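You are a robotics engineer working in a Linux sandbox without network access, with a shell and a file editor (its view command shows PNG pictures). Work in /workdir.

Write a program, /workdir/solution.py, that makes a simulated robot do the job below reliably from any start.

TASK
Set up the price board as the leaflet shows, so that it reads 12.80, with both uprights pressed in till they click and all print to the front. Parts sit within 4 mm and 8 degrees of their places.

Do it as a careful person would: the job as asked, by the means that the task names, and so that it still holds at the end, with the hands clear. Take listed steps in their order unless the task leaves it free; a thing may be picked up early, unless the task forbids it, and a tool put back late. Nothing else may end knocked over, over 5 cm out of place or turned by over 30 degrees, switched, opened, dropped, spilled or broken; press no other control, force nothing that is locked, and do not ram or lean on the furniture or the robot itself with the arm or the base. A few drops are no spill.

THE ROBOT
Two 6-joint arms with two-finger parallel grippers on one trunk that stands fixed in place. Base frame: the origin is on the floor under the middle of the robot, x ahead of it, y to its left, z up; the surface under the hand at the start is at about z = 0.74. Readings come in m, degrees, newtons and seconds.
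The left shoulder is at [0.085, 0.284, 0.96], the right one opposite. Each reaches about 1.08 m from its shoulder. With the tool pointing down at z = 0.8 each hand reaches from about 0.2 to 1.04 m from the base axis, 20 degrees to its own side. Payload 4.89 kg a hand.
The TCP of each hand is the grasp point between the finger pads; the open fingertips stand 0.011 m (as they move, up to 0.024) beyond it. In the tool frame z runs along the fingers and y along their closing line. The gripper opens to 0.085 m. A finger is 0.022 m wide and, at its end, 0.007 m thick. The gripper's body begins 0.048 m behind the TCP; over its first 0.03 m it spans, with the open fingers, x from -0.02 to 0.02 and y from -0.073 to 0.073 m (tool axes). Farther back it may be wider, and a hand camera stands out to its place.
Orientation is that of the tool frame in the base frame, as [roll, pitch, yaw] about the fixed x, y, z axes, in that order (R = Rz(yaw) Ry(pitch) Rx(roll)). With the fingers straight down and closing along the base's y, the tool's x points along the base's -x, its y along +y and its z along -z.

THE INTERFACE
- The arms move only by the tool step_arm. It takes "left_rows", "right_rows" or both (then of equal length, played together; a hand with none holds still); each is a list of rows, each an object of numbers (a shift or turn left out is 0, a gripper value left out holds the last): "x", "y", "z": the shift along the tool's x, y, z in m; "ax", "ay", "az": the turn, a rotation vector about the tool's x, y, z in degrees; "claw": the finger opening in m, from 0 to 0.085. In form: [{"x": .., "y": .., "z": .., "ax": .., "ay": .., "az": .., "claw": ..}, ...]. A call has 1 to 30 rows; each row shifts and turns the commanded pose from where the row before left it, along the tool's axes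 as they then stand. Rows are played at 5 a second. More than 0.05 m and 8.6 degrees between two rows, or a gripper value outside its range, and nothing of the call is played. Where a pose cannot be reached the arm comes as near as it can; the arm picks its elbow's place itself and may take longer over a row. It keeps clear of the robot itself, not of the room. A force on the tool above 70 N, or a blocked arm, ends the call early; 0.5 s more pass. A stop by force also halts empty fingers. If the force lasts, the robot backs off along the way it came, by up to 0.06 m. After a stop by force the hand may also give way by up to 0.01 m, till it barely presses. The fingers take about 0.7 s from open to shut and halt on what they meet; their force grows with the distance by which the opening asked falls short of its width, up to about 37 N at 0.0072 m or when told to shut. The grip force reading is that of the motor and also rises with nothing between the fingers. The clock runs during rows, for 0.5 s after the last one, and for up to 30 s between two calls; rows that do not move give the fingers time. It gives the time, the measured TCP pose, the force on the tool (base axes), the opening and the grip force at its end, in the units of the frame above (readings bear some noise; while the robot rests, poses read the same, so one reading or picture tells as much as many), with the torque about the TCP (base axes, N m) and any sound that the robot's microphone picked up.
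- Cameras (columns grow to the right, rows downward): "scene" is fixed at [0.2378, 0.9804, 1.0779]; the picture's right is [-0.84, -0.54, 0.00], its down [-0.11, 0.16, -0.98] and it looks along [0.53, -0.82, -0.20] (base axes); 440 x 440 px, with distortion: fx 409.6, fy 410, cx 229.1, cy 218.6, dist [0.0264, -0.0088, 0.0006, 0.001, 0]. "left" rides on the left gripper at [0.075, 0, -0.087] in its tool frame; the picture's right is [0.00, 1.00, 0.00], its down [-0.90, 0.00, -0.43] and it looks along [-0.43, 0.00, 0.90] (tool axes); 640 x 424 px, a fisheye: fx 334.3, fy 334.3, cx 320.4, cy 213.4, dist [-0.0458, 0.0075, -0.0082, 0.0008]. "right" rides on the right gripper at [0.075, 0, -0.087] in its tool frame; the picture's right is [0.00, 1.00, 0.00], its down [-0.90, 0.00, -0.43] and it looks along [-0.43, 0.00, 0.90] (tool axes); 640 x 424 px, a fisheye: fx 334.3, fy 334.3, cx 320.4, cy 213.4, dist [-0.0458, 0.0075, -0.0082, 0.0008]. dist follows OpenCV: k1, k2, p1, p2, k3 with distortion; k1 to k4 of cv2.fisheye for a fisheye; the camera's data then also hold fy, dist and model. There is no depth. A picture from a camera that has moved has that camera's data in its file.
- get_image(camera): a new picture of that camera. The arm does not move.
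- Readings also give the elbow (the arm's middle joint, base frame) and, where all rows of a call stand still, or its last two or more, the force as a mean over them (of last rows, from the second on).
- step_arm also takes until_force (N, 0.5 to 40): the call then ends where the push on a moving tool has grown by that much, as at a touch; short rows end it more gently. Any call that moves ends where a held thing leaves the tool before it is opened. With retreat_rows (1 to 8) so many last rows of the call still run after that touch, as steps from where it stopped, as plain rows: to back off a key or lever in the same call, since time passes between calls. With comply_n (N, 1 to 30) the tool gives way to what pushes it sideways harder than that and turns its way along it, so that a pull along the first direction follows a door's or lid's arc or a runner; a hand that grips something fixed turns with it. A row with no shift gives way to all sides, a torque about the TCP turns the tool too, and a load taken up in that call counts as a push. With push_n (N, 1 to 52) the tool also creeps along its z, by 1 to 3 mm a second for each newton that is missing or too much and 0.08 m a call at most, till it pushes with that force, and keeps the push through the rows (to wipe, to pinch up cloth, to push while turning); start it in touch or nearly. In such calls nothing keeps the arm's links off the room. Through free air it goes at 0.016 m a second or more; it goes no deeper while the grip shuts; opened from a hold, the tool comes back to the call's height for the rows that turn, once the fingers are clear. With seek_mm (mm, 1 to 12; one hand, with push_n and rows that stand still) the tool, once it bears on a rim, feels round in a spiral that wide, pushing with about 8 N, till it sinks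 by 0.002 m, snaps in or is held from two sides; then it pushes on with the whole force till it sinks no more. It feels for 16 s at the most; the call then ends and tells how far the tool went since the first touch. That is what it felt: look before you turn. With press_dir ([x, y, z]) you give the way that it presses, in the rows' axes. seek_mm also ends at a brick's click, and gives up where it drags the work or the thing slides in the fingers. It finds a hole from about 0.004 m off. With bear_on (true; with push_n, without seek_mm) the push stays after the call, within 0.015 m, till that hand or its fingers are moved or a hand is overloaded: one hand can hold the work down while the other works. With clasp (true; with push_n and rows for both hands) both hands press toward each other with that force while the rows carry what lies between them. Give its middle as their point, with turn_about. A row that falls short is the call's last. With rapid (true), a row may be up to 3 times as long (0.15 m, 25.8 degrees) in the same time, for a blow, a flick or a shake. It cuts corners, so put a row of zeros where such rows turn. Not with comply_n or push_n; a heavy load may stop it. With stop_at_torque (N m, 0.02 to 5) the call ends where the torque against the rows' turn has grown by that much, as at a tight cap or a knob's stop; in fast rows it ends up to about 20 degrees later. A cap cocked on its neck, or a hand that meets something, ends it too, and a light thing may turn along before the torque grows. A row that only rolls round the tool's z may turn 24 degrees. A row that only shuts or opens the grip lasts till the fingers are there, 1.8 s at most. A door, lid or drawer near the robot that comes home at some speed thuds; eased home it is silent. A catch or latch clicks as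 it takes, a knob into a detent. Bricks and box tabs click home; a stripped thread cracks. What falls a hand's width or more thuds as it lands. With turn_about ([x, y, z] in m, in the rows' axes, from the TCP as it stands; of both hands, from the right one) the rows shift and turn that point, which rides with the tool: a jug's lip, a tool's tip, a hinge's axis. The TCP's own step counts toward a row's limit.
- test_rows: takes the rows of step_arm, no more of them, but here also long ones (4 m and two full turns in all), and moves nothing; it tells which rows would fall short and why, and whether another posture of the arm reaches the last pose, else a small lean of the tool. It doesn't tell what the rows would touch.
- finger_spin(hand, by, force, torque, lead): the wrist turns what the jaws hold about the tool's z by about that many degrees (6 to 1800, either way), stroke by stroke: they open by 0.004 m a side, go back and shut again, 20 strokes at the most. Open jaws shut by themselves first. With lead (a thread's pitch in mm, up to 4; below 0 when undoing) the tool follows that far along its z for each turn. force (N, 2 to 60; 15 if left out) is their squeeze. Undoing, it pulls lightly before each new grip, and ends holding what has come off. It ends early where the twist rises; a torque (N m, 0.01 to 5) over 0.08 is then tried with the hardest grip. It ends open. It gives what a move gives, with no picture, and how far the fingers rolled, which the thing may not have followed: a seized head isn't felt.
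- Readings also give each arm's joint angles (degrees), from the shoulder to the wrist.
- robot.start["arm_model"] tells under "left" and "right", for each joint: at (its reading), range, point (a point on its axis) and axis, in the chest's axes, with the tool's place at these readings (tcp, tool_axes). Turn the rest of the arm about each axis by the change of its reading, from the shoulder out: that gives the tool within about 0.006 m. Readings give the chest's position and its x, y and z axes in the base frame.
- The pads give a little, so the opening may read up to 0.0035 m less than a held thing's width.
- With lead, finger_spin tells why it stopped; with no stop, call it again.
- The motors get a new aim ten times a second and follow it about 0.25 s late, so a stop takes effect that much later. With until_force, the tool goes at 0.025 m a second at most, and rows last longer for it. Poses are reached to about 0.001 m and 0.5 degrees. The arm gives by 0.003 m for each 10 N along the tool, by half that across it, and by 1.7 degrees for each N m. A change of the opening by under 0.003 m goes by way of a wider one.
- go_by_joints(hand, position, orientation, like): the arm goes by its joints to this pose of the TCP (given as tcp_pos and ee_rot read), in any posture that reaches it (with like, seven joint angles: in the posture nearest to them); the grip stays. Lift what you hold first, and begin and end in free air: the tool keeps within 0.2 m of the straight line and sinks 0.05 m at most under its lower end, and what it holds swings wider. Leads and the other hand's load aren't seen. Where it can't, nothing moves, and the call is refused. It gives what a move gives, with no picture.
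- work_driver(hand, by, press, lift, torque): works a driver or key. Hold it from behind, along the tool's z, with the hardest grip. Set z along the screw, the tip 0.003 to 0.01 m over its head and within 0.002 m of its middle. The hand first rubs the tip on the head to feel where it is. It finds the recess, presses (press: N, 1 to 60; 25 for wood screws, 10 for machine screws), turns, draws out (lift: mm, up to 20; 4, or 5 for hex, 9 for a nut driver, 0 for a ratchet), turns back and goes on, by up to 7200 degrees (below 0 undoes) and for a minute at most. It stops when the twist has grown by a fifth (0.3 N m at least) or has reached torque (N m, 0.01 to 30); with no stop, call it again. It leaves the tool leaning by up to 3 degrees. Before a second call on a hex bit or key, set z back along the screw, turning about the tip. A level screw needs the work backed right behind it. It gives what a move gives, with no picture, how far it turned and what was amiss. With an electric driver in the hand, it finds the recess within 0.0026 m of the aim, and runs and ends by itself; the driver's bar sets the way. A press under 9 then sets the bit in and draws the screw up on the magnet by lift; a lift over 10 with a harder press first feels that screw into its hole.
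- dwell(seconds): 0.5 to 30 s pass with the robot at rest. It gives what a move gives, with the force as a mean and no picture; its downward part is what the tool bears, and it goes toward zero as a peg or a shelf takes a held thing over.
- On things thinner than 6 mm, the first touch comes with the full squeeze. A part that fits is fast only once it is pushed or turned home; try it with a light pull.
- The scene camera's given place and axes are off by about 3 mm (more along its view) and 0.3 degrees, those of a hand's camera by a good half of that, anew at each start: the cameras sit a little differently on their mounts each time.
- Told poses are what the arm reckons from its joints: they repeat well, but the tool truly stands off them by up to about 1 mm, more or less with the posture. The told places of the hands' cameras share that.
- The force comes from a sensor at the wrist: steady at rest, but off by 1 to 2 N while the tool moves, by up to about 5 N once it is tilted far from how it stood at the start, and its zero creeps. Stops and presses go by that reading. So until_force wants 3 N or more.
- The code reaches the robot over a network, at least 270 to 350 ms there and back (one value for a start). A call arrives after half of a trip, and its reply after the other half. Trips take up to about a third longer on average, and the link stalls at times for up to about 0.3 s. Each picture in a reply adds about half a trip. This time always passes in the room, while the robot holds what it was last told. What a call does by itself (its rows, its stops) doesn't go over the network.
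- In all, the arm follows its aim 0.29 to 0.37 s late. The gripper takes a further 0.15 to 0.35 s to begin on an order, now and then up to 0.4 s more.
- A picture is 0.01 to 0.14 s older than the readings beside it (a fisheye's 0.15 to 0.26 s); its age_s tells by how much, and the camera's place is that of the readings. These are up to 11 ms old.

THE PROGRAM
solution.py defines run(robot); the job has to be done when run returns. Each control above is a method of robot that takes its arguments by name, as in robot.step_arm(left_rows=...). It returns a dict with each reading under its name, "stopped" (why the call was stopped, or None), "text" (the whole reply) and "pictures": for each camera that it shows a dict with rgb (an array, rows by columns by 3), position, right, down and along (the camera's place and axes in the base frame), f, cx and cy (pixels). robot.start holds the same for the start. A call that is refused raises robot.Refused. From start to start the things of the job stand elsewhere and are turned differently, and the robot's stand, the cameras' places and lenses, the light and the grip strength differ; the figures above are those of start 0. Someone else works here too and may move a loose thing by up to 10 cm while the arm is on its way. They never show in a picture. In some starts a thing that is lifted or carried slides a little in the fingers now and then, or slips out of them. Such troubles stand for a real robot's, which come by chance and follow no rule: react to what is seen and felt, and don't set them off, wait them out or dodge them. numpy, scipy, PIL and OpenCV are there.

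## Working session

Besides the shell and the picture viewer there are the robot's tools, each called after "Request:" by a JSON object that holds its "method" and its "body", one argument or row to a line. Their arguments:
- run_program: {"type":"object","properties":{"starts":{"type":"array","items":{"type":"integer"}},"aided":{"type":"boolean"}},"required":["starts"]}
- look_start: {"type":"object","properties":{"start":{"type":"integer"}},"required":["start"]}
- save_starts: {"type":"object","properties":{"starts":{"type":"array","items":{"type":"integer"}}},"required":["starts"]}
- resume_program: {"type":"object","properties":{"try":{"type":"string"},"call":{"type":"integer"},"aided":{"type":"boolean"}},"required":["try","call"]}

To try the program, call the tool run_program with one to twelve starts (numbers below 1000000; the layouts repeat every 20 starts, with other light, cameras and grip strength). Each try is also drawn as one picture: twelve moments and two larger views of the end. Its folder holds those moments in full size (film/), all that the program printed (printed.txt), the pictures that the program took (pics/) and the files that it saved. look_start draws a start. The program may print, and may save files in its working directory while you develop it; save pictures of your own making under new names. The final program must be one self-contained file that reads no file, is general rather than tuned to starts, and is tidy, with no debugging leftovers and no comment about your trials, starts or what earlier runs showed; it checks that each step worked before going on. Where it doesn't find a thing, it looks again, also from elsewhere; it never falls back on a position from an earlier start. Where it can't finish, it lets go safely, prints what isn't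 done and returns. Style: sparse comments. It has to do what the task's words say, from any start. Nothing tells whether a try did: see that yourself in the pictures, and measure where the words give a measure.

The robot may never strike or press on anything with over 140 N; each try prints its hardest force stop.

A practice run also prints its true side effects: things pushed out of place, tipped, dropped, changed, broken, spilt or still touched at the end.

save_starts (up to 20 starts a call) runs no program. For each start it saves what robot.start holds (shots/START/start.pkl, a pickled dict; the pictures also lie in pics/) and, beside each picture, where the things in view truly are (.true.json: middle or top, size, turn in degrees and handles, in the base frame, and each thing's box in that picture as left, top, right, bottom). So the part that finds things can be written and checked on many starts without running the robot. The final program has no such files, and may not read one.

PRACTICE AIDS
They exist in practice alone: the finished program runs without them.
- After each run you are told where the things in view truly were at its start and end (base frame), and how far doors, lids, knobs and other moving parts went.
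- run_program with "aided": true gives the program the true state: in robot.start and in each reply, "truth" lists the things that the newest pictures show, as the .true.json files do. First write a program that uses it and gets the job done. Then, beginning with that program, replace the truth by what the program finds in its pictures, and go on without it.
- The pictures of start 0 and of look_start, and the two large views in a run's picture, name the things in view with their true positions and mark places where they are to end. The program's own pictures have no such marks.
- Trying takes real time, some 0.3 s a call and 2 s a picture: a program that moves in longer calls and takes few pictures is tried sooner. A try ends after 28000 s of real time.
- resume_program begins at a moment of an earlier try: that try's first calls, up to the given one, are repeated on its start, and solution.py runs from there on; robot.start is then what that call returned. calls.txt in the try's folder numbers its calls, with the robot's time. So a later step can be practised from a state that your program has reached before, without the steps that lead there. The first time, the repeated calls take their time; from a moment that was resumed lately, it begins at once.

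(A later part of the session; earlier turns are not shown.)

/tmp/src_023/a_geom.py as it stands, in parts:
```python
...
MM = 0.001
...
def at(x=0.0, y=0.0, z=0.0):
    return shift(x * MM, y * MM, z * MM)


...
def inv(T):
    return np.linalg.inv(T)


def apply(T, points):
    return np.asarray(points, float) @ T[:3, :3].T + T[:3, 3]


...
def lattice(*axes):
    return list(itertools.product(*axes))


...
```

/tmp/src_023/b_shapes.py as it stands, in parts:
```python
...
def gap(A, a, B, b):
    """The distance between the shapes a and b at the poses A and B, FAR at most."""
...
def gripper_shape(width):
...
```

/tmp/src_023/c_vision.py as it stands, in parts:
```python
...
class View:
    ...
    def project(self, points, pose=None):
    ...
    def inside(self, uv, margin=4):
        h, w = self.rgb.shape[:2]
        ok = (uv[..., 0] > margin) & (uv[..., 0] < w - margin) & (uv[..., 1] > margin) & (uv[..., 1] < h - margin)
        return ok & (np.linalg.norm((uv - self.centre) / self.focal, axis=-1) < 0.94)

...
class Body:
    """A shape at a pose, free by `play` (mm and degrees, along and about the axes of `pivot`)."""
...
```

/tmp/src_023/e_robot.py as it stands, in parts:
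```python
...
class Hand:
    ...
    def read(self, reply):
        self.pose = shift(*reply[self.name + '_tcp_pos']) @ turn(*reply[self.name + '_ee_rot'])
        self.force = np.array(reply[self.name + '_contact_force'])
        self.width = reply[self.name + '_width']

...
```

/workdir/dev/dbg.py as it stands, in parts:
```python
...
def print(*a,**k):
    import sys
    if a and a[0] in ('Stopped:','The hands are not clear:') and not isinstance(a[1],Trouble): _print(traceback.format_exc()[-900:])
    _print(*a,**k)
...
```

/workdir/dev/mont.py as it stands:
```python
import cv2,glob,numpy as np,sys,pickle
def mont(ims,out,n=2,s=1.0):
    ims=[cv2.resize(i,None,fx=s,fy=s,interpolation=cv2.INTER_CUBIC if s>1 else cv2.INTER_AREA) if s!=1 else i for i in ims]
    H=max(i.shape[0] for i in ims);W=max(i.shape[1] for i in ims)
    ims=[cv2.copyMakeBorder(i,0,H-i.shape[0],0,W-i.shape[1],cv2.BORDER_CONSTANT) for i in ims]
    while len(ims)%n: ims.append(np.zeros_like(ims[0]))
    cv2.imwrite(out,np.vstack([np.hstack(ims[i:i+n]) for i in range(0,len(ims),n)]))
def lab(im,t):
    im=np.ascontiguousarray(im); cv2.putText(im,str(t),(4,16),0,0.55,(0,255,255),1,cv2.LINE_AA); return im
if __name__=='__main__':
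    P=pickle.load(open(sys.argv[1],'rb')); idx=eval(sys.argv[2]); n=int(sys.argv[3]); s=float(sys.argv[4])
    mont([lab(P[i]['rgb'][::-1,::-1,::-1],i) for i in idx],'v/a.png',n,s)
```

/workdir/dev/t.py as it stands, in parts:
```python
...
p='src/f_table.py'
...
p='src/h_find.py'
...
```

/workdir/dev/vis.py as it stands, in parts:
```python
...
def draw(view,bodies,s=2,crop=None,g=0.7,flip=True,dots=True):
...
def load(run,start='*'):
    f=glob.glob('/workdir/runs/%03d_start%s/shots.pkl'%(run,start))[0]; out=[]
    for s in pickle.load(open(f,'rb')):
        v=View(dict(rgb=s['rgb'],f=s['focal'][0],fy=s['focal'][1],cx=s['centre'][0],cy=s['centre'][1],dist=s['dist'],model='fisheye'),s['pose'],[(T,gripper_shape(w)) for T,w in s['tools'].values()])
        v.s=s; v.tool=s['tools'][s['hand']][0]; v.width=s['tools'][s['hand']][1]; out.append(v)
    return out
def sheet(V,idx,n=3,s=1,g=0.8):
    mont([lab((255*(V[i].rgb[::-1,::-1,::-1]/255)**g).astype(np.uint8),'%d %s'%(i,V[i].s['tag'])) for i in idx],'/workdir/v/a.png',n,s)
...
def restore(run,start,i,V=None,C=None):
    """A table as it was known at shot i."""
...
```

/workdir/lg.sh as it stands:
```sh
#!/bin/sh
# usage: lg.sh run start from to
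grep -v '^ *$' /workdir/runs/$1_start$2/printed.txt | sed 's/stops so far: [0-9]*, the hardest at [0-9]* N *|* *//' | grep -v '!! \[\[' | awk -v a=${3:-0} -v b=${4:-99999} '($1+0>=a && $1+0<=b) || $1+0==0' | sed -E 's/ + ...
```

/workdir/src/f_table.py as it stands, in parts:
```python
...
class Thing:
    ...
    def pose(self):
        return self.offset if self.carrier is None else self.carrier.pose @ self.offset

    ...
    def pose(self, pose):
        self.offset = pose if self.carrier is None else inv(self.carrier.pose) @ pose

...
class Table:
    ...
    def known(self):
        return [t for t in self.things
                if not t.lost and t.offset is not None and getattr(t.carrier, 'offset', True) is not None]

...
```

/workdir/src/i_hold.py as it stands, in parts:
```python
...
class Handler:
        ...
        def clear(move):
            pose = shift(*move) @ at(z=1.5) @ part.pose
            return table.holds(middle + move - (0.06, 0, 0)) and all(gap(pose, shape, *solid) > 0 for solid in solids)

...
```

Request:
{"method": "run_program", "body": {
  "starts": [24,28,31,29]
}}

```text
start 24: the program ran to its end; ended at 1205 s after 549 calls; force stops 0; side effects: none; picture: runs/024_start24/film.png
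truly, at the start (base frame, m): price board base middle [0.935, 0.018, 0.764], turned 169.0 degrees; figure one tile middle [0.561, 0.273, 0.783], turned -90.0 degrees; figure two tile middle [0.651, 0.339, 0.783], turned -90.0 degrees; figure eight tile middle [0.561, 0.405, 0.783], turned -90.0 degrees; figure zero tile middle [0.651, 0.405, 0.783], turned -90.0 degrees; unit tile middle [0.741, 0.273, 0.783], turned -90.0 degrees; name panel middle [0.748, -0.261, 0.785], turned -101.0 degrees; offer panel middle [0.674, -0.247, 0.768], turned -101.0 degrees; top rail middle [0.612, -0.235, 0.759], turned -101.0 degrees; star flash middle [0.74, 0.339, 0.795], turned -90.0 degrees; grooved upright middle [0.833, -0.226, 0.85], turned -101.0 degrees; grooved upright middle [0.814, -0.324, 0.85], turned -101.0 degrees; figure four tile middle [0.651, 0.273, 0.783], turned -90.0 degrees; figure seven tile middle [0.561, 0.339, 0.783], turned -90.0 degrees; figure rack middle [0.671, 0.339, 0.752], turned -90.0 degrees; price board leaflet middle [0.993, 0.384, 0.873], turned -83.0 degrees
truly, at the end (base frame, m): price board base middle [0.663, 0.065, 0.764], turned -91.0 degrees; figure one tile middle [0.625, 0.164, 0.789], turned -91.0 degrees; figure two tile middle [0.624, 0.118, 0.789], turned -91.0 degrees; figure eight tile middle [0.623, 0.063, 0.789], turned -91.0 degrees; figure zero tile middle [0.622, 0.016, 0.789], turned -92.0 degrees; unit tile middle [0.621, -0.032, 0.789], turned -91.0 degrees; name panel middle [0.698, 0.065, 0.861], turned -91.0 degrees; offer panel middle [0.699, 0.065, 0.918], turned -91.0 degrees; top rail middle [0.699, 0.065, 0.951], turned -91.0 degrees; star flash middle [0.698, 0.065, 0.99], turned -91.0 degrees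; grooved upright middle [0.696, -0.047, 0.856], turned -92.0 degrees; grooved upright middle [0.7, 0.177, 0.856], turned -91.0 degrees; figure seven tile middle [0.561, 0.339, 0.783], turned -90.0 degrees; figure four tile middle [0.651, 0.273, 0.783], turned -90.0 degrees; figure rack middle [0.671, 0.339, 0.752], turned -90.0 degrees; frame rack middle [0.718, -0.255, 0.757], turned -101.0 degrees
.1] at [-0.1 -1.2 1.0 0.3 -0.2 -0.6]
1197 final #215 un 0.89/25 ti 0.79/22 ti 0.70/21 ti 0.75/21 ti 0.79/22 up 0.60/42 up 0.70/50 na 0.98/46 of 1.00/24 to 0.90/90 st 0.75/24 ba 0.52/102
1197 [0.9 0.8 0.7 1.0 0.5 2.1 0.2 1.7 1.8 1.1 1.6]
The price board is set up.
1205 cpu 178

start 28: the program ran to its end; ended at 966 s after 472 calls; force stops 0; side effects: none; picture: runs/024_start28/film.png
truly, at the start (base frame, m): price board base middle [0.802, 0.097, 0.764], turned -82.0 degrees; figure one tile middle [0.684, 0.337, 0.783], turned -98.0 degrees; figure two tile middle [0.782, 0.39, 0.783], turned -98.0 degrees; figure eight tile middle [0.702, 0.467, 0.783], turned -98.0 degrees; figure zero tile middle [0.791, 0.455, 0.783], turned -98.0 degrees; unit tile middle [0.862, 0.313, 0.783], turned -98.0 degrees; name panel middle [0.83, -0.225, 0.785], turned -90.0 degrees; offer panel middle [0.755, -0.225, 0.768], turned -90.0 degrees; top rail middle [0.692, -0.225, 0.759], turned -90.0 degrees; star flash middle [0.871, 0.378, 0.795], turned -98.0 degrees; grooved upright middle [0.907, -0.175, 0.85], turned -90.0 degrees; grooved upright middle [0.907, -0.275, 0.85], turned -90.0 degrees; figure seven tile middle [0.693, 0.402, 0.783], turned -98.0 degrees; figure four tile middle [0.773, 0.325, 0.783], turned -98.0 degrees; figure rack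 middle [0.802, 0.387, 0.752], turned -98.0 degrees
truly, at the end (base frame, m): price board base middle [0.744, 0.097, 0.764], turned -89.0 degrees; figure one tile middle [0.702, 0.194, 0.789], turned -88.0 degrees; figure two tile middle [0.703, 0.148, 0.789], turned -88.0 degrees; figure eight tile middle [0.704, 0.093, 0.789], turned -88.0 degrees; figure zero tile middle [0.705, 0.046, 0.789], turned -88.0 degrees; unit tile middle [0.707, -0.002, 0.789], turned -88.0 degrees; name panel middle [0.873, 0.082, 0.786], turned 0.0 degrees; offer panel middle [0.755, -0.225, 0.768], turned -90.0 degrees; top rail middle [0.692, -0.225, 0.759], turned -90.0 degrees; star flash middle [0.87, 0.378, 0.795], turned -98.0 degrees; grooved upright middle [0.782, -0.014, 0.856], turned -89.0 degrees; grooved upright middle [0.776, 0.21, 0.856], turned -89.0 degrees; figure seven tile middle [0.692, 0.402, 0.783], turned -98.0 degrees
l is not fitted: it did not go in
 937 TROUBLE no clear way for the left hand
 937 TROUBLE no clear way for the left hand
 937 TROUBLE no clear way for the left hand
 937 TROUBLE no clear way for the left hand
Not in place: name panel, offer panel, top rail, star
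 966 cpu 207

start 31: the program ran to its end; ended at 1618 s after 593 calls; force stops 0; side effects: none; picture: runs/024_start31/film.png
truly, at the start (base frame, m): price board base middle [0.674, -0.015, 0.764], turned -40.0 degrees; figure one tile middle [0.572, 0.225, 0.783], turned -92.0 degrees; figure two tile middle [0.664, 0.287, 0.783], turned -92.0 degrees; figure eight tile middle [0.577, 0.357, 0.783], turned -92.0 degrees; figure zero tile middle [0.667, 0.353, 0.783], turned -92.0 degrees; unit tile middle [0.752, 0.218, 0.783], turned -92.0 degrees; name panel middle [0.765, -0.341, 0.785], turned -82.0 degrees; offer panel middle [0.691, -0.352, 0.768], turned -82.0 degrees; top rail middle [0.528, -0.421, 0.751], turned -94.0 degrees; star flash middle [0.754, 0.284, 0.795], turned -92.0 degrees; grooved upright middle [0.834, -0.28, 0.85], turned -82.0 degrees; grooved upright middle [0.848, -0.379, 0.85], turned -82.0 degrees; figure seven tile middle [0.574, 0.291, 0.783], turned -92.0 degrees; figure four tile middle [0.662, 0.221, 0.783], turned -92.0 degrees; figure rack middle [0.684, 0.286, 0.752], turned -92.0 degrees; frame rack middle [0.735, -0.345, 0.757], turned -82.0 degrees
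truly, at the end (base frame, m): price board base middle [0.674, -0.014, 0.764], turned -89.0 degrees; figure one tile middle [0.632, 0.083, 0.789], turned -89.0 degrees; figure two tile middle [0.633, 0.037, 0.789], turned -90.0 degrees; figure eight tile middle [0.634, -0.019, 0.789], turned -89.0 degrees; figure zero tile middle [0.635, -0.065, 0.789], turned -89.0 degrees; unit tile middle [0.637, -0.113, 0.789], turned -88.0 degrees; name panel middle [0.844, -0.032, 0.784], turned 0.0 degrees; offer panel middle [0.691, -0.352, 0.768], turned -82.0 degrees; top rail middle [0.528, -0.421, 0.751], turned -94.0 degrees; star flash middle [0.754, 0.284, 0.795], turned -92.0 degrees; grooved upright middle [0.712, -0.125, 0.856], turned -89.0 degrees; grooved upright middle [0.707, 0.099, 0.856], turned -89.0 degrees; figure seven tile middle [0.574, 0.291, 0.783], turned -92.0 degrees; figure four tile middle [0.662, 0.221, 0.783], turned -92.0 degrees; figure rack middle [0.684, 0.286, 0.752], turned -92.0 degrees; frame rack middle [0.735, -0.345, 0.757], turned -82.0 degrees
L0.93 MOVED [-3.6 0.8 0.3 0.2 3.7 0.1] at [-2.9 0.3 125.0 0.4 4.6 0.4]
1596 TROUBLE the name panel is not fitted: it did not go in
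1596 FAILED name panel
Stopped: the name panel is not fitted: it did not go in
Not in place: name panel, offer panel, top rail, star
1617 cpu 381

start 29: the program ran to its end; ended at 1626 s after 750 calls; force stops 0; side effects: none; picture: runs/024_start29/film.png
truly, at the start (base frame, m): price board base middle [0.739, 0.023, 0.764], turned 150.0 degrees; figure one tile middle [0.605, 0.261, 0.783], turned -89.0 degrees; figure two tile middle [0.694, 0.329, 0.783], turned -89.0 degrees; figure eight tile middle [0.603, 0.393, 0.783], turned -89.0 degrees; figure zero tile middle [0.693, 0.395, 0.783], turned -89.0 degrees; unit tile middle [0.785, 0.265, 0.783], turned -89.0 degrees; name panel middle [0.764, -0.269, 0.785], turned -89.0 degrees; offer panel middle [0.689, -0.27, 0.768], turned -89.0 degrees; top rail middle [0.626, -0.271, 0.759], turned -89.0 degrees; star flash middle [0.784, 0.331, 0.795], turned -89.0 degrees; grooved upright middle [0.84, -0.218, 0.85], turned -89.0 degrees; grooved upright middle [0.841, -0.318, 0.85], turned -89.0 degrees; figure seven tile middle [0.604, 0.327, 0.783], turned -89.0 degrees; figure four tile middle [0.695, 0.263, 0.783], turned -89.0 degrees; figure rack middle [0.714, 0.33, 0.752], turned -89.0 degrees; frame rack middle [0.734, -0.269, 0.757], turned -89.0 degrees
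truly, at the end (base frame, m): price board base middle [0.669, 0.046, 0.764], turned -92.0 degrees; figure one tile middle [0.632, 0.146, 0.789], turned -92.0 degrees; figure two tile middle [0.631, 0.1, 0.789], turned -92.0 degrees; figure eight tile middle [0.629, 0.044, 0.789], turned -93.0 degrees; figure zero tile middle [0.627, -0.002, 0.789], turned -93.0 degrees; unit tile middle [0.625, -0.05, 0.789], turned -93.0 degrees; name panel middle [0.703, 0.045, 0.861], turned -92.0 degrees; offer panel middle [0.704, 0.046, 0.918], turned -92.0 degrees; top rail middle [0.691, 0.045, 0.955], turned -92.0 degrees; star flash middle [0.84, -0.013, 0.741], turned 0.0 degrees; grooved upright middle [0.699, -0.067, 0.856], turned -92.0 degrees; grooved upright middle [0.708, 0.157, 0.856], turned -92.0 degrees; figure seven tile middle [0.604, 0.327, 0.783], turned -89.0 degrees; figure four tile middle [0.695, 0.263, 0.783], turned -89.0 degrees; figure rack middle [0.714, 0.33, 0.752], turned -89.0 degrees; frame rack middle [0.734, -0.269, 0.757], turned -89.0 degrees
to 0.32/44 st 0.74/23 L0.83  at [-1.0 -0.2 70.4 0.1 -0.1 -0.2]
1601   held #330 st 0.68/26 L0.83 [0.1 0.2 -0.3 0.2 0.4 0.3]
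1601 TROUBLE the star is not fitted: it did not go in
1601 FAILED star
Stopped: the star is not fitted: it did not go in
Not in place: star
1625 cpu 235
```

```bash
cd /workdir; for s in 28 31; do echo == $s; ./lg.sh 024 $s | awk '/PART name/{f=1} f' | cut -c1-150 | head -42; done
```

```text
== 28
 530 PART name panel call 264
 564 close True right w 4.0/4.0 c y d [-0.3 0.0 -1.0] [13.9 0.0 67.8] world [0.0 0.3 -1.0] off [0.1 0.3 0.2]
 572 DROP at [779.6 86.8 1068.8]
 574 TROUBLE a part slipped out of the right hand
 623 pin #118 na 0.97/154 region 0.96 0.98 [778.4 108.7 861.9]
 623 found [778.4 108.7 861.9] up [0.0, 0.01, 1.0] 16s
 644 close True left w 4.0/4.0 c y d [0.0 0.0 -1.0] [0.0 0.0 67.2] world [0.0 -0.0 -1.0] off [0.2 0.0 0.7]
 659 sight #122 ba 0.73/98 up 0.96/25 up 0.91/49 na 0.82/53 L0.25 MOVED [-18.7 0.3 48.0 -0.0 1.0 0.1] at [-18.5 -1.1 224.9 -0.5 1.0 0.1]
 667 bring 144 True [-3.2 -0.8 156.7 0.5 -0.1 -0.1]
 669 NOSIGHT #124 ba 0.70/79 up 0.92/24 up 0.88/45 na 0.48/22 L0.07 at [-3.0 -1.4 177.6 0.1 0.2 -0.1]
 678 NOSIGHT #126 ba 0.58/90 up 0.95/41 up 0.93/40 na 0.54/20 L0.04 at [-0.4 -1.8 226.1 -0.2 -0.2 -0.1]
 678 held #128 na 0.57/23 L0.00 [0.0 0.0 0.0 -0.0 -0.0 0.0]
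 689 NOSIGHT #131 ba 0.60/93 up 0.95/41 up 0.93/40 na 0.53/19 L0.04 at [-0.8 -1.7 225.7 -0.2 -0.2 -0.2]
 689 held #133 na 0.53/19 L0.05 [0.0 0.0 0.0 -0.0 -0.0 0.0]
 700 NOSIGHT #136 ba 0.62/98 up 0.93/40 up 0.91/39 na 0.54/20 L0.04 at [-0.9 -1.6 226.0 -0.2 -0.2 -0.2]
 700 held #138 na 0.64/25 L0.00 [-0.0 -0.0 0.0 -0.0 -0.0 0.0]
 711 NOSIGHT #141 ba 0.63/98 up 0.95/41 up 0.93/40 na 0.45/17 L0.05 at [-0.1 -1.8 225.8 -0.2 -0.2 -0.1]
 711 held #143 na 0.57/21 L0.05 [-0.0 0.0 0.0 -0.0 -0.0 0.0]
 722 NOSIGHT #146 ba 0.64/104 up 0.95/41 up 0.93/40 na 0.53/19 L0.06 at [-0.2 -1.8 226.0 -0.2 -0.2 -0.2]
 722 held #148 na 0.56/22 L0.00 [0.0 0.0 0.0 -0.0 -0.0 0.0]
 733 NOSIGHT #151 ba 0.64/110 up 0.95/41 up 0.93/40 na 0.51/20 L0.01 at [-0.5 -1.8 225.7 -0.2 -0.2 -0.1]
 733 held #153 na 0.53/20 L0.00 [-0.0 -0.0 -0.0 -0.0 -0.0 0.0]
 744 NOSIGHT #156 ba 0.63/99 up 0.95/41 up 0.93/40 na 0.54/20 L0.04 at [-0.3 -1.2 226.5 -0.2 -0.2 -0.1]
 744 held #158 na 0.54/21 L0.00 [0.0 -0.0 0.0 -0.0 -0.0 0.0]
 755 NOSIGHT #161 ba 0.66/115 up 0.95/41 up 0.93/40 na 0.60/24 L0.01 at [-0.8 -1.2 225.6 -0.2 -0.2 -0.1]
 755 held #163 na 0.46/17 L0.04 [0.0 0.0 0.0 -0.0 -0.0 0.0]
 766 NOSIGHT #166 ba 0.65/108 up 0.95/41 up 0.91/39 na 0.55/22 L0.04 at [-0.6 -1.2 225.9 -0.2 -0.2 -0.2]
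 766 held #168 na 0.51/20 L0.00 [0.0 -0.0 0.0 -0.0 -0.0 0.0]
 777 NOSIGHT #171 ba 0.65/113 up 0.98/42 up 0.91/39 na 0.53/20 L0.01 at [-0.6 -1.2 226.0 -0.2 -0.2 -0.2]
 777 held #173 na 0.51/19 L0.05 [0.0 0.0 0.0 -0.0 -0.0 0.0]
 788 NOSIGHT #176 ba 0.66/114 up 0.95/41 up 0.93/40 na 0.59/23 L0.01 at [-0.7 -1.0 225.9 -0.2 -0.2 -0.1]
 788 held #178 na 0.53/20 L0.05 [0.0 0.0 -0.0 -0.0 -0.0 0.0]
 799 NOSIGHT #181 ba 0.63/98 up 0.95/41 up 0.93/40 na 0.54/20 L0.04 at [-0.5 -0.9 225.7 -0.2 -0.2 -0.1]
 799 held #183 na 0.56/23 L0.00 [0.0 -0.0 0.0 -0.0 -0.0 0.0]
 810 NOSIGHT #186 ba 0.67/114 up 0.95/41 up 0.93/40 na 0.59/23 L0.01 at [-0.5 -1.5 225.5 -0.2 -0.2 -0.1]
 810 held #188 na 0.53/19 L0.04 [0.0 -0.0 0.0 -0.0 -0.0 0.0]
 820 NOSIGHT #191 ba 0.62/97 up 0.95/41 up 0.91/39 na 0.54/20 L0.05 at [-0.6 -1.4 225.8 -0.2 -0.2 -0.2]
 820 held #193 na 0.50/19 L0.05 [0.0 -0.0 0.0 -0.0 -0.0 0.0]
 830 NOSIGHT #196 ba 0.63/98 up 0.95/41 up 0.93/40 na 0.54/20 L0.04 at [-0.5 -1.4 225.9 -0.2 -0.2 -0.1]
 830 held #198 na 0.55/21 L0.00 [0.0 -0.0 0.0 -0.0 -0.0 0.0]
 841 NOSIGHT #201 ba 0.65/112 up 0.98/42 up 0.93/40 na 0.56/23 L0.01 at [-0.4 -1.4 225.9 -0.2 -0.2 -0.1]
 841 held #203 na 0.51/19 L0.04 [0.0 -0.0 0.0 -0.0 -0.0 0.0]
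== 31
 456 PART name panel call 243
 488 close True right w 4.1/4.0 c y d [0.0 0.0 -1.0] [0.0 0.0 67.2] world [-0.0 -0.0 -1.0] off [-0.1 -0.0 0.8]
 495 DROP at [711.2 -13.0 1069.1]
 497 TROUBLE a part slipped out of the right hand
 542 pin #110 na 0.83/131 region 0.96 0.98 [706.4 4.3 862.2]
 542 found [706.4 4.3 862.2] up [-0.81, -0.06, -0.58] 16s
 542 recognise 0 [[], [0.85], [], [0.09]]
 563 stop stopped in row 8 (right hand): the force on the tool changed [0.7 -0.7 -30.1 -0.0 0.0 -0.0] ['[0.8 0.8 0.1]', '[-1.5 0.3 0.6]']
 563 close False right w 26.4/4.0 c y d [0.3 0.0 -1.0] [-25.9 0.0 67.8] world [0.1 0.6 -0.8] off 
 611 pin #118 na 0.16/29 region 16.42 -222.59 [509.1 -180.4 1094.7]
 630 pin #121 na 0.84/133 region 0.90 1.01 [706.2 4.4 862.5]
 630 found [706.2 4.4 862.5] up [0.81, 0.06, -0.58] 20s
 630 recognise 0 [[0.08], [], [0.84], []]
 654 stop stopped in row 9 (right hand): the force on the tool changed [0.2 0.8 -29.4 0.2 -0.3 -0.0] ['[0.6 0.6 -0.3]', '[-1.1 0.6 0.0]']
 654 close False right w 25.7/4.0 c y d [0.3 0.0 -1.0] [-25.9 0.0 67.8] world [0.1 0.6 -0.8] off 
 707 pin #129 na 0.86/132 region 0.96 0.97 [706.3 4.1 862.2]
 707 found [706.3 4.1 862.2] up [0.81, -0.06, 0.58] 22s
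 707 recognise 0 [[], [0.09], [], [0.85]]
 731 stop stopped in row 8 (right hand): the force on the tool changed [-0.1 -0.0 -29.7 -0.2 -0.4 0.0] ['[0.7 0.2 0.0]', '[-1.1 0.0 0.7]']
 731 close False right w 25.9/4.0 c y d [0.3 0.0 -1.0] [-25.9 0.0 67.8] world [0.1 0.6 -0.8] off 
 784 pin #137 na 0.88/135 region 1.02 1.01 [706.4 4.2 862.2]
 784 found [706.4 4.2 862.2] up [-0.81, -0.06, -0.58] 22s
 784 recognise 0 [[], [0.85], [], [0.09]]
 808 stop stopped in row 9 (right hand): the force on the tool changed [0.5 0.1 -29.6 -0.2 -0.1 -0.1] ['[0.5 0.3 -0.5]', '[-0.9 0.3 0.5]']
 808 close False right w 26.4/4.0 c y d [0.3 0.0 -1.0] [-25.9 0.0 67.8] world [0.1 0.6 -0.8] off 
 862 pin #145 na 0.74/114 region 1.01 1.01 [706. 4.2 862.3]
 893 pin #148 na 0.49/108 region -0.20 -0.13 [708.1 -19.9 866.4]
 911 pin #151 na 0.24/42 region 0.00 -0.02 [763.7 -327.3 778.7]
 911 found [706. 4.2 862.3] up [-0.81, 0.06, 0.58] 34s
 911 recognise 0 [[0.84], [], [0.09], []]
 932 stop stopped in row 8 (right hand): the force on the tool changed [-0.0 1.0 -29.5 -0.3 -0.3 -0.0] ['[0.3 0.8 -0.4]', '[-1.1 0.8 0.2]']
 932 close False right w 25.9/4.0 c y d [0.3 0.0 -1.0] [-25.9 0.0 67.8] world [0.1 0.6 -0.8] off 
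 985 pin #159 na 0.80/123 region 0.94 0.99 [706.4 4.1 861.9]
 985 found [706.4 4.1 861.9] up [0.81, -0.06, 0.58] 20s
 985 recognise 0 [[], [0.09], [], [0.86]]
1007 stop stopped in row 9 (right hand): the force on the tool changed [0.4 0.6 -30.4 -0.0 -0.1 0.2] ['[0.6 0.6 -0.8]', '[-1.1 0.8 0.5]']
1007 close False right w 26.4/4.0 c y d [0.3 0.0 -1.0] [-25.9 0.0 67.8] world [0.1 0.6 -0.8] off 
1061 pin #167 na 0.82/127 region 0.98 0.99 [706. 4. 862.2]
1061 found [706. 4. 862.2] up [0.81, -0.06, 0.58] 21s
1061 recognise 0 [[], [0.09], [], [0.85]]
1083 stop stopped in row 9 (right hand): the force on the tool changed [0.4 0.8 -28.9 -0.1 -0.5 -0.0] ['[0.3 0.2 -0.6]', '[-1.3 0.3 -0.3]']
1083 close False right w 25.9/4.0 c y d [0.3 0.0 -1.0] [-25.9 0.0 67.8] world [0.1 0.6 -0.8] off 
```

```bash
cd /workdir && cat dev/vis.py
```

```text
import sys,pickle,json,glob,os
sys.path.insert(0,'/workdir/dev')
from mont import mont,lab
for _f in sorted(glob.glob('/workdir/src/*.py')): exec(compile(open(_f).read(),_f,'exec'))
np.set_printoptions(precision=2,suppress=True,linewidth=170)
MOUNT0=shift(0.075,0,-0.0878); MOUNT0[:3,:3]=np.array([[0,1,0],[-0.9027,0,-0.4302],[-0.4302,0,0.9027]]).T
def mkview(p,width=0.085):
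    T=camera_pose(p); tool=T@inv(MOUNT0)
    if 'read' in p:
        h=min(['left','right'],key=lambda h:np.linalg.norm(p['read'][h+'_tcp_pos']-tool[:3,3])); width=p['read'][h+'_width']
    return View(p,screens=[(tool,gripper_shape(width))])
def draw(view,bodies,s=2,crop=None,g=0.7,flip=True,dots=True):
    im=(255*(view.rgb[:,:,::-1]/255)**g).astype(np.uint8); im=cv2.resize(im,None,fx=s,fy=s,interpolation=cv2.INTER_CUBIC)
    solids=[(b.pose,b.shape) for b in bodies]; al=[]
    for b in bodies:
        if not len(b.shape.edges): continue
        t=Trace(view,b,solids,3)
        if not t.size: continue
        f,w=t.peaks(1.0); al.append(t.uv)
        for uv,n,ff,ww in zip(t.uv,t.normal,f,w):
            d=np.array([n[1],-n[0]])*2
            P=lambda q:tuple(np.round(((q+0.5)*s-0.5)*16).astype(int))
            cv2.line(im,P(uv-d),P(uv+d),(0,255,0) if abs(ff)<1 and ww>0.3 else (255,0,255),1,cv2.LINE_AA,4)
    if crop is True and al:
        al=np.vstack(al); crop=[max(0,al[:,0].min()-15),max(0,al[:,1].min()-15),al[:,0].max()+15,al[:,1].max()+15]
    if crop is not None and crop is not True: im=im[int(crop[1]*s):int(crop[3]*s),int(crop[0]*s):int(crop[2]*s)]
    return np.ascontiguousarray(im[::-1,::-1]) if flip and view.fisheye else im
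def truth(s):
    th={}
    for c in ['scene','left','right']:
        for t in json.load(open(f'/workdir/shots/{s%20}/pics/000_{c}.true.json'))['things']:
            th[(t['name'],tuple(t['centre']))]=t
    out={}
    for k,t in th.items(): out.setdefault(k[0],[]).append(t)
    return out
def tpose(t): return planar(t['centre'][0],t['centre'][1],t['yaw'],t['foot_top_z'][0])
def ortho(view,T,ur,vr,res=0.25,g=0.7,step=10):
    U,V=np.meshgrid(np.arange(ur[0],ur[1],res),np.arange(vr[1],vr[0],-res))
    im=view.sample(view.project(apply(T,np.stack([U,V,0*U],-1)*MM)))[:,:,::-1]
    im=np.ascontiguousarray((255*np.clip(im/255,0,1)**g).astype(np.uint8))
    for u in np.arange(np.ceil(ur[0]/step),ur[1]/step)*step:
        x=int(round((u-ur[0])/res)); cv2.line(im,(x,0),(x,8),(0,255,0)); cv2.putText(im,'%d'%u,(x-10,20),0,0.35,(0,255,0))
    for v in np.arange(np.ceil(vr[0]/step),vr[1]/step)*step:
        y=int(round((vr[1]-v)/res)); cv2.line(im,(0,y),(8,y),(0,255,0)); cv2.putText(im,'%d'%v,(10,y+4),0,0.35,(0,255,0))
    return im
from scipy.optimize import least_squares
def fitdims(build,D,free,groups,laps=3,extra=[],cam=(1.0,0.15),tie=True):
    """groups: list of (views, pose). Fits dims, poses and cameras."""
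    D=dict(D); groups=[[v,T] for v,T in groups]
    for lap in range(laps):
        sh=build(D); obs=[]
        for gi,g in enumerate(groups):
            b=Body(sh,g[1],(3,3,0.01,0.01,0.01,1),reach=8 if lap==0 else 2); 
            for v in g[0]:
                if not hasattr(v,'p0'): v.p0=v.pose
                v.pose=v.p0 if lap==0 else v.pose
            fit(g[0],[b],cam); g[1]=b.pose
            for v in g[0]:
                t=Trace(v,b,[(b.pose,sh)],4)
                if not t.size: continue
                f,w=t.peaks(2.0 if lap==0 else 1.2); obs.append((gi,v,t,f,w))
        def un(x):
            d=dict(D); d.update(zip(free,x[:len(free)])); return d
        n=len(free)
        def res(x):
            s=build(un(x)); r=[]
            for k,(gi,v,t,f,w) in enumerate(obs):
                P=s.edges[t.edge,0]*(1-t.along[:,None])+s.edges[t.edge,1]*t.along[:,None]
                c=x[n+6*k:n+6*k+6]; Tc=v.pose@twist(c*np.repeat([MM,DEG],3))
                r.append(np.sqrt(w)*(((v.project(apply(groups[gi][1],P),Tc)-t.uv)*t.normal).sum(1)-f))
                r.append(0.3*untwist(inv(v.p0)@Tc)/np.repeat([cam[0]*MM,cam[1]*DEG],3))
            return np.concatenate(r+[(x[:n]-[D[k] for k in free])*0.05])
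        x=least_squares(res,np.r_[[D[k] for k in free],np.zeros(6*len(obs))],loss='soft_l1',f_scale=0.3,max_nfev=15).x
        D=un(x)
        for k,o in enumerate(obs): o[1].pose=o[1].pose@twist(x[n+6*k:n+6*k+6]*np.repeat([MM,DEG],3))
        r=res(x); print('lap',lap,'med',np.median(np.abs(r[r!=0])).round(3))
    print({k:round(float(D[k]),2) for k in free})
    return D,groups
def load(run,start='*'):
    f=glob.glob('/workdir/runs/%03d_start%s/shots.pkl'%(run,start))[0]; out=[]
    for s in pickle.load(open(f,'rb')):
        v=View(dict(rgb=s['rgb'],f=s['focal'][0],fy=s['focal'][1],cx=s['centre'][0],cy=s['centre'][1],dist=s['dist'],model='fisheye'),s['pose'],[(T,gripper_shape(w)) for T,w in s['tools'].values()])
        v.s=s; v.tool=s['tools'][s['hand']][0]; v.width=s['tools'][s['hand']][1]; out.append(v)
    return out
def sheet(V,idx,n=3,s=1,g=0.8):
    mont([lab((255*(V[i].rgb[::-1,::-1,::-1]/255)**g).astype(np.uint8),'%d %s'%(i,V[i].s['tag'])) for i in idx],'/workdir/v/a.png',n,s)
def tags(V): print(' '.join('%d%s:%s'%(i,v.s['hand'][0],v.s['tag'].replace(' ','_')) for i,v in enumerate(V) if i==0 or v.s['tag']!=V[i-1].s['tag']))
def restore(run,start,i,V=None,C=None):
    """A table as it was known at shot i."""
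    V=V or load(run,start); s=V[i].s
    C=C or pickle.load(open('/workdir/runs/%03d_start%d/cases.pkl'%(run,start),'rb'))
    class R: pass
    r=R(); r.start=pickle.load(open(f'/workdir/shots/{start%20}/start.pkl','rb'))
    rig=Rig(r); t=Table(rig); t.edge=s['edge']
    for h in rig.hands: h.pose,h.width=s['tools'][h.name]; h.aim=h.pose; h.claw=min(h.width,OPEN); h.joints=s['joints'][h.name]
    for x,(n,p,c),ms in zip(t.things,s['things'],C['marks']):
        x.name=n; x.carrier=None; x.offset=p if p is not None else np.eye(4); x.lost=p is None; x.marks=list(MARKS.get(x.shape,())) or [Mark(*m) for m in ms]
    by={x.name:x for x in t.things[:3]}; by.update({h.name:h for h in rig.hands})
    for x,(n,p,c) in zip(t.things,s['things']):
        x.pass_to(by.get(c))
        if c in ('left','right'): by[c].holds=by[c].width
    return rig,t,V
```

```bash
cd /workdir && cat > /tmp/a.py <<'E'
exec(open('/workdir/dev/vis.py').read())
V=load(24,28); W=load(24,31)
A=[V[i] for i in (118,121,122,123,124,125,126,127)]+[W[i] for i in (110,111,112,113)]
sheet(A,range(12),4,0.7)
E
python3 /tmp/a.py; ./lg.sh 024 29 | awk '/PART top/{f=1} f' | cut -c1-150 | head -50
```

```text
 810 PART top rail call 372
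 844 close True right w 24.1/24.0 c y d [0.0 0.0 -1.0] [0.0 0.0 28.0] world [-0.0 -0.0 -1.0] off [-0.0 -0.3 0.6]
 851 !! heard: thud [[567.0, 77.0, 1040.0, 85.1], [663.0, -112.0, 1056.0, 28.3]]
 851 DROP at [663.0 -112.0 1056.3]
 853 TROUBLE a part slipped out of the right hand
 891 pin #155 to 0.87/200 region 1.01 1.16 [652.4 -122.9 765. ]
 891 found [652.4 -122.9 765. ] up [-0.02, 1.0, -0.01] 15s
 891 recognise 1 [[0.17], [0.0, 0.0, 0.08, 0.07, 0.13], [0.52], [0.03, 0.02, 0.02]]
 911 close True right w 22.1/22.0 feels c z d [0.0 -1.0 0.0] [0.0 12.1 11.0] world [0.0 0.0 -1.0] off [0.1 -0.3 -0.9]
 913 recognise 1 [[0.17], [0.0, 0.0, 0.08, 0.07, 0.13], [0.52], [0.03, 0.02, 0.02]]
 923 meet 128 87 [(array([722. , 23. , 1003.2]), array([0.5, -0.5, -0.7])), (array([853.6, 21. , 949.9]), array([0. , 0.3, -1. ]))] 1s
 923 held #159 to 0.78/45 L-1.00 [0.8 -0.7 0.2 -0.1 -0.1 0.2]
 923 recognise 0 [[0.17], [0.0, 0.0, 0.08, 0.07, 0.13], [0.52, 0.65], [0.03, 0.02, 0.02, 0.0]]
 944 meet 16 1 [(array([821.3, 194.6, 1047.9]), array([-0.3, -0.6, -0.8])), (array([815.2, 110.5, 997.2]), array([0.7, 0.5, -0.6]))] 1s
 944 held #161 to 0.96/70 L-1.00 [-1.6 0.2 -0.7 -0.1 -0.1 0.3]
 953 close True left w 24.1/24.0 c y d [0.3 0.0 -1.0] [-48.0 0.0 24.0] world [-0.3 -0.6 -0.8] off [0.6 0.3 -1.0]
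 970 sight #163 ba 0.62/69 up 0.93/26 up 0.79/30 to 0.88/101 L0.71 at [0.6 0.9 59.0 0.0 0.1 -0.7]
 975 sight #165 ba 0.73/81 up 0.89/24 up 0.77/30 to 0.86/96 L0.71 at [0.4 0.8 27.6 0.6 -0.1 -0.2]
 981 sight #167 ba 0.72/81 up 0.90/19 up 0.90/27 to 0.87/95 L0.71 at [-0.3 -0.6 5.0 -0.0 -0.1 -0.0]
 985 bring -5 True [-0.4 -0.5 0.7 -0.0 -0.1 -0.1]
 990 sight #169 ba 0.75/100 up 0.95/19 up 0.86/25 to 0.93/141 L0.74 at [-0.1 0.1 0.8 0.4 0.0 -0.0]
 990 PART star call 445
1022 close True left w 2.8/3.0 c y d [0.0 0.0 -1.0] [0.0 0.0 75.1] world [-0.0 0.0 -1.0] off [-0.5 0.4 1.1]
1031 DROP at [704.2 43.8 1090.5]
1033 TROUBLE a part slipped out of the left hand
1075 pin #180 st 0.62/20 region 0.04 0.02 [704.4 46.1 991.6]
1090 pin #183 st 0.00/0 region 0.00 -0.00 [1107. 512.8 785.9]
1107 pin #186 st 0.04/1 region 0.00 0.00 [1119.9 556.8 764.9]
1124 pin #189 st 0.00/0 region 0.00 0.00 [1142.9 549.5 759.7]
1140 pin #192 st 0.00/0 region -0.01 0.00 [788.3 328.8 784.5]
1140 found [704.4 46.1 991.6] up [-0.01, -0.15, 0.99] 27s
1160 close True left w 3.1/3.0 c y d [0.0 0.0 -1.0] [0.0 0.0 75.1] world [-0.1 0.0 -1.0] off [0.3 1.9 0.2]
1169 NOSIGHT #196 ba 0.52/62 to 0.40/55 st 0.61/23 L-1.00 at [0.4 -2.1 69.0 0.1 -0.0 -0.4]
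1169 held #198 st 0.59/23 L-1.00 [1.9 0.6 2.1 -0.1 -0.5 -0.1]
1179 NOSIGHT #201 ba 0.60/75 to 0.18/24 st 0.71/27 L0.88 at [0.3 -2.2 71.4 0.1 -0.0 -0.5]
1179 held #203 st 0.72/28 L0.87 [-0.9 -2.1 0.7 -1.7 0.8 -0.5]
1188 NOSIGHT #206 ba 0.72/79 to 0.35/47 st 0.75/21 L-1.00 at [0.7 -2.1 71.9 0.1 -0.1 -0.2]
1188 held #208 st 0.71/27 L0.86 [0.7 -0.1 -0.1 -0.1 -0.5 -0.0]
1196 NOSIGHT #211 ba 0.66/79 to 0.41/56 st 0.70/23 L-1.00 at [0.8 -2.2 72.0 0.2 0.2 -0.5]
1196 held #213 st 0.73/27 L-1.00 [2.0 -0.1 -0.0 -0.1 -3.4 0.1]
1206 NOSIGHT #216 ba 0.73/91 to 0.41/54 st 0.84/27 L0.89 at [0.4 -2.3 71.7 0.1 -0.1 -0.3]
1206 held #218 st 0.77/30 L0.87 [-2.6 -0.0 0.0 0.0 2.3 -0.1]
1215 NOSIGHT #221 ba 0.70/77 to 0.41/54 st 0.77/23 L-1.00 at [0.6 -1.4 72.0 0.2 -0.1 -0.2]
1215 held #223 st 0.72/29 L0.86 [1.7 -0.1 0.1 -0.0 -1.8 0.1]
1223 NOSIGHT #226 ba 0.71/84 to 0.33/44 st 0.71/22 L0.84 at [0.8 -2.1 72.1 0.2 0.0 -0.4]
1223 held #228 st 0.67/24 L-1.00 [1.0 0.1 0.1 -0.0 -1.3 0.0]
1233 NOSIGHT #231 ba 0.70/87 to 0.41/52 st 0.81/25 L0.89 at [0.1 -1.6 71.7 0.1 -0.1 -0.3]
1233 held #233 st 0.78/25 L0.87 [-2.4 0.1 0.1 -0.1 2.8 0.0]
1242 NOSIGHT #236 ba 0.72/79 to 0.40/53 st 0.74/20 L-1.00 at [0.5 -2.0 71.9 0.1 0.1 -0.5]
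1242 held #238 st 0.77/27 L0.80 [1.4 0.1 -0.0 0.1 -1.7 -0.0]
```

View /workdir/v/a.png

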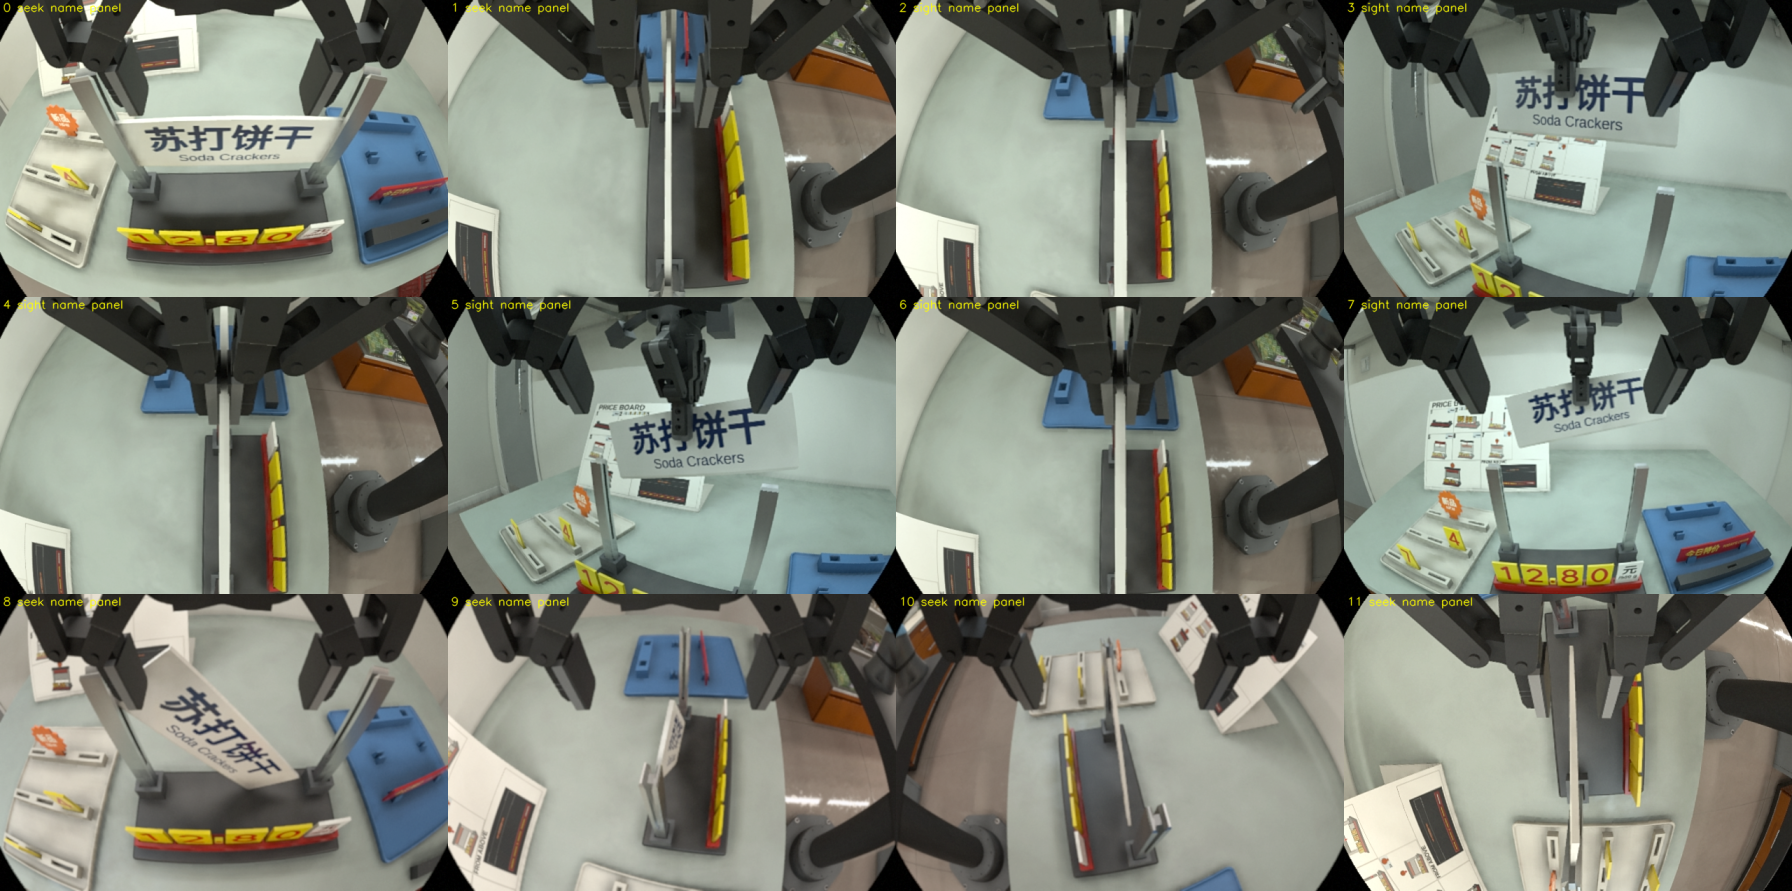

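```bash
cd /workdir && cat > /tmp/a.py <<'E'
exec(open('/workdir/dev/vis.py').read())
rig,t,V=restore(24,31,113); h=rig.right; p=t.name_panel
print(h.pose, h.width)
for d in (0,20,30,35,40,50,65):
    T=h.pose@at(z=d); g=gripper_shape(0.026)
    print(d,[(x.name[:4],round(gap(T,g,x.pose,x.shape)/MM,1)) for x in t.known() if gap(T,g,x.pose,x.shape)<0.04])
T=h.pose@at(z=35)
for u in t.uprights: print('top in tool',apply(inv(T)@u.pose,[(x,y,0.2) for x in (-.01,.01) for y in (-.007,.007)])/MM)
print('panel corners',apply(inv(T)@p.pose,[(x,0,z) for x in (-.107,.107) for z in (0,.074)])/MM)
cv2.imwrite('/workdir/v/a.png',np.hstack([draw(V[i],[Body(p.shape,p.pose)]+[Body(u.shape,u.pose) for u in t.uprights],s=1.4) for i in (110,113)]))
E
python3 /tmp/a.py; ls runs/024_start31 runs/024_start31/film; grep -n "" runs/024_start31/calls.txt | sed -n 278,292p | cut -c1-200
```

```text
[[ 0.01  1.    0.08  0.7 ]
 [ 0.77 -0.05  0.63 -0.05]
 [ 0.63  0.05 -0.77  0.95]
 [ 0.    0.    0.    1.  ]] 0.0264
0 [('name', np.float64(31.4)), ('upri', np.float64(27.2))]
20 [('name', np.float64(14.7)), ('upri', np.float64(13.2))]
30 [('name', np.float64(10.5)), ('upri', np.float64(11.9))]
35 [('name', np.float64(10.5)), ('upri', np.float64(11.9))]
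40 [('name', np.float64(10.5)), ('upri', np.float64(11.9))]
50 [('name', np.float64(10.5)), ('upri', np.float64(11.9))]
65 [('name', np.float64(6.3)), ('upri', np.float64(11.9))]
top in tool [[-49.87  10.33 -82.78]
 [-49.58  24.28 -81.53]
 [-65.32  11.79 -95.4 ]
 [-65.02  25.73 -94.15]]
top in tool [[123.52  -7.15  58.23]
 [123.92   6.78  59.57]
 [108.06  -5.49  45.65]
 [108.46   8.44  46.99]]
panel corners [[  95.65   -0.67   73.88]
 [  76.28   -0.8     2.46]
 [-110.89    0.36  129.89]
 [-130.26    0.23   58.47]]
runs/024_start31:
calls.txt
cases.pkl
film
film.png
pics
printed.txt
shots.pkl
solution.py

runs/024_start31/film:
00_0s.png
01_55s.png
02_92s.png
03_159s.png
04_227s.png
05_356s.png
06_497s.png
07_778s.png
08_922s.png
09_1137s.png
10_1340s.png
11_1618s.png
278:278 557.1 s step_arm
279:279 557.4 s get_image
280:280 558.9 s step_arm
281:281 561.3 s step_arm
282:282 563.4 s step_arm
283:283 567.3 s step_arm
284:284 574.2 s step_arm
285:285 575.4 s step_arm
286:286 575.7 s get_image
287:287 576.2 s get_image
288:288 579.9 s step_arm
289:289 583.5 s step_arm
290:290 583.8 s get_image
291:291 584.2 s get_image
292:292 600.1 s step_arm
```

View /workdir/v/a.png

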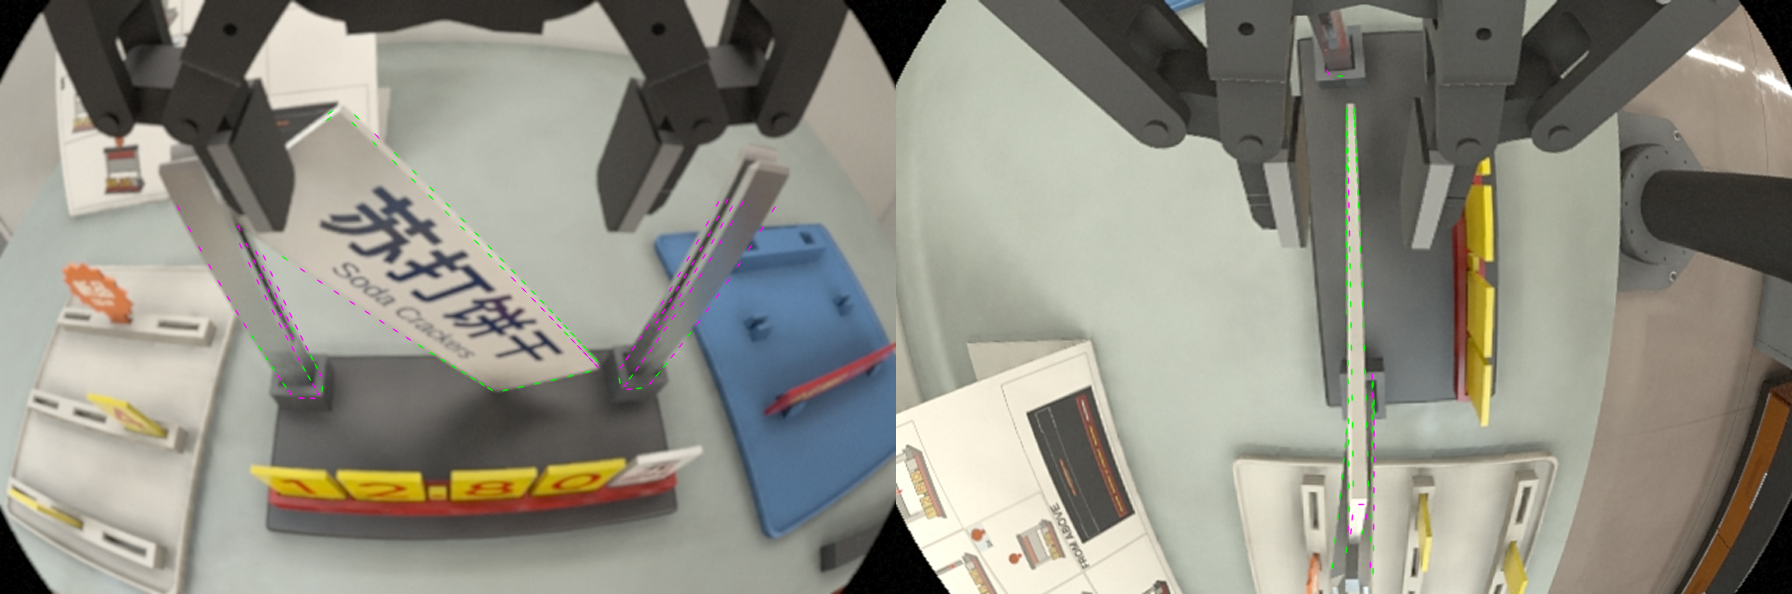

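```bash
cd /workdir && cat > /tmp/a.py <<'E'
exec(open('/workdir/dev/vis.py').read())
def over(v,name,s=2.2):
    T,w=v.s['tools'][name]; im=cv2.resize((255*(v.rgb[:,:,::-1]/255)**0.5).astype(np.uint8),None,fx=s,fy=s,interpolation=cv2.INTER_CUBIC)
    for b in gripper_shape(w).boxes[:3]:
        C=np.array(lattice(*b.T))
        for i in range(8):
            for j in range(i):
                if (C[i]!=C[j]).sum()==1:
                    cv2.polylines(im,[np.round(v.project(apply(T,np.linspace(C[i],C[j],12)))*s).astype(np.int32)],False,(0,255,0),1,cv2.LINE_AA)
    return np.ascontiguousarray(im[::-1,::-1])
V=load(24,29); best=[]
for i,v in enumerate(V):
    o='left' if v.s['hand']=='right' else 'right'; T=v.s['tools'][o][0]
    P=apply(T,[(-0.05,0,-0.08),(-0.05,0,-0.16),(0.05,0,-0.12)]); e=apply(inv(T),v.pose[:3,3])-(0,0,-0.1)
    if v.clear(P[:2],[]).any() and v.inside(v.project(P)).all() and np.linalg.norm(e)<0.45: best.append((abs(e[1])/np.linalg.norm(e),i,o,e.round(2)))
best.sort(key=lambda b:-b[0]); print(best[:8])
cv2.imwrite('/workdir/v/a.png',np.hstack([over(V[b[1]],b[2],1.5) for b in (best[0],best[len(best)//3])]))
E
python3 /tmp/a.py
```

```text
[(np.float64(0.9101450747306419), 143, 'left', array([-0.11, -0.23,  0.02])), (np.float64(0.9051657765626012), 141, 'left', array([-0.1 , -0.23,  0.03])), (np.float64(0.7866366107912299), 168, 'left', array([-0.17, -0.23,  0.06])), (np.float64(0.7813408431638775), 166, 'left', array([-0.17, -0.23,  0.08])), (np.float64(0.5898831128700697), 161, 'right', array([-0.15, -0.14,  0.11])), (np.float64(0.10619575028883489), 135, 'left', array([-0.22, -0.03,  0.18]))]
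```

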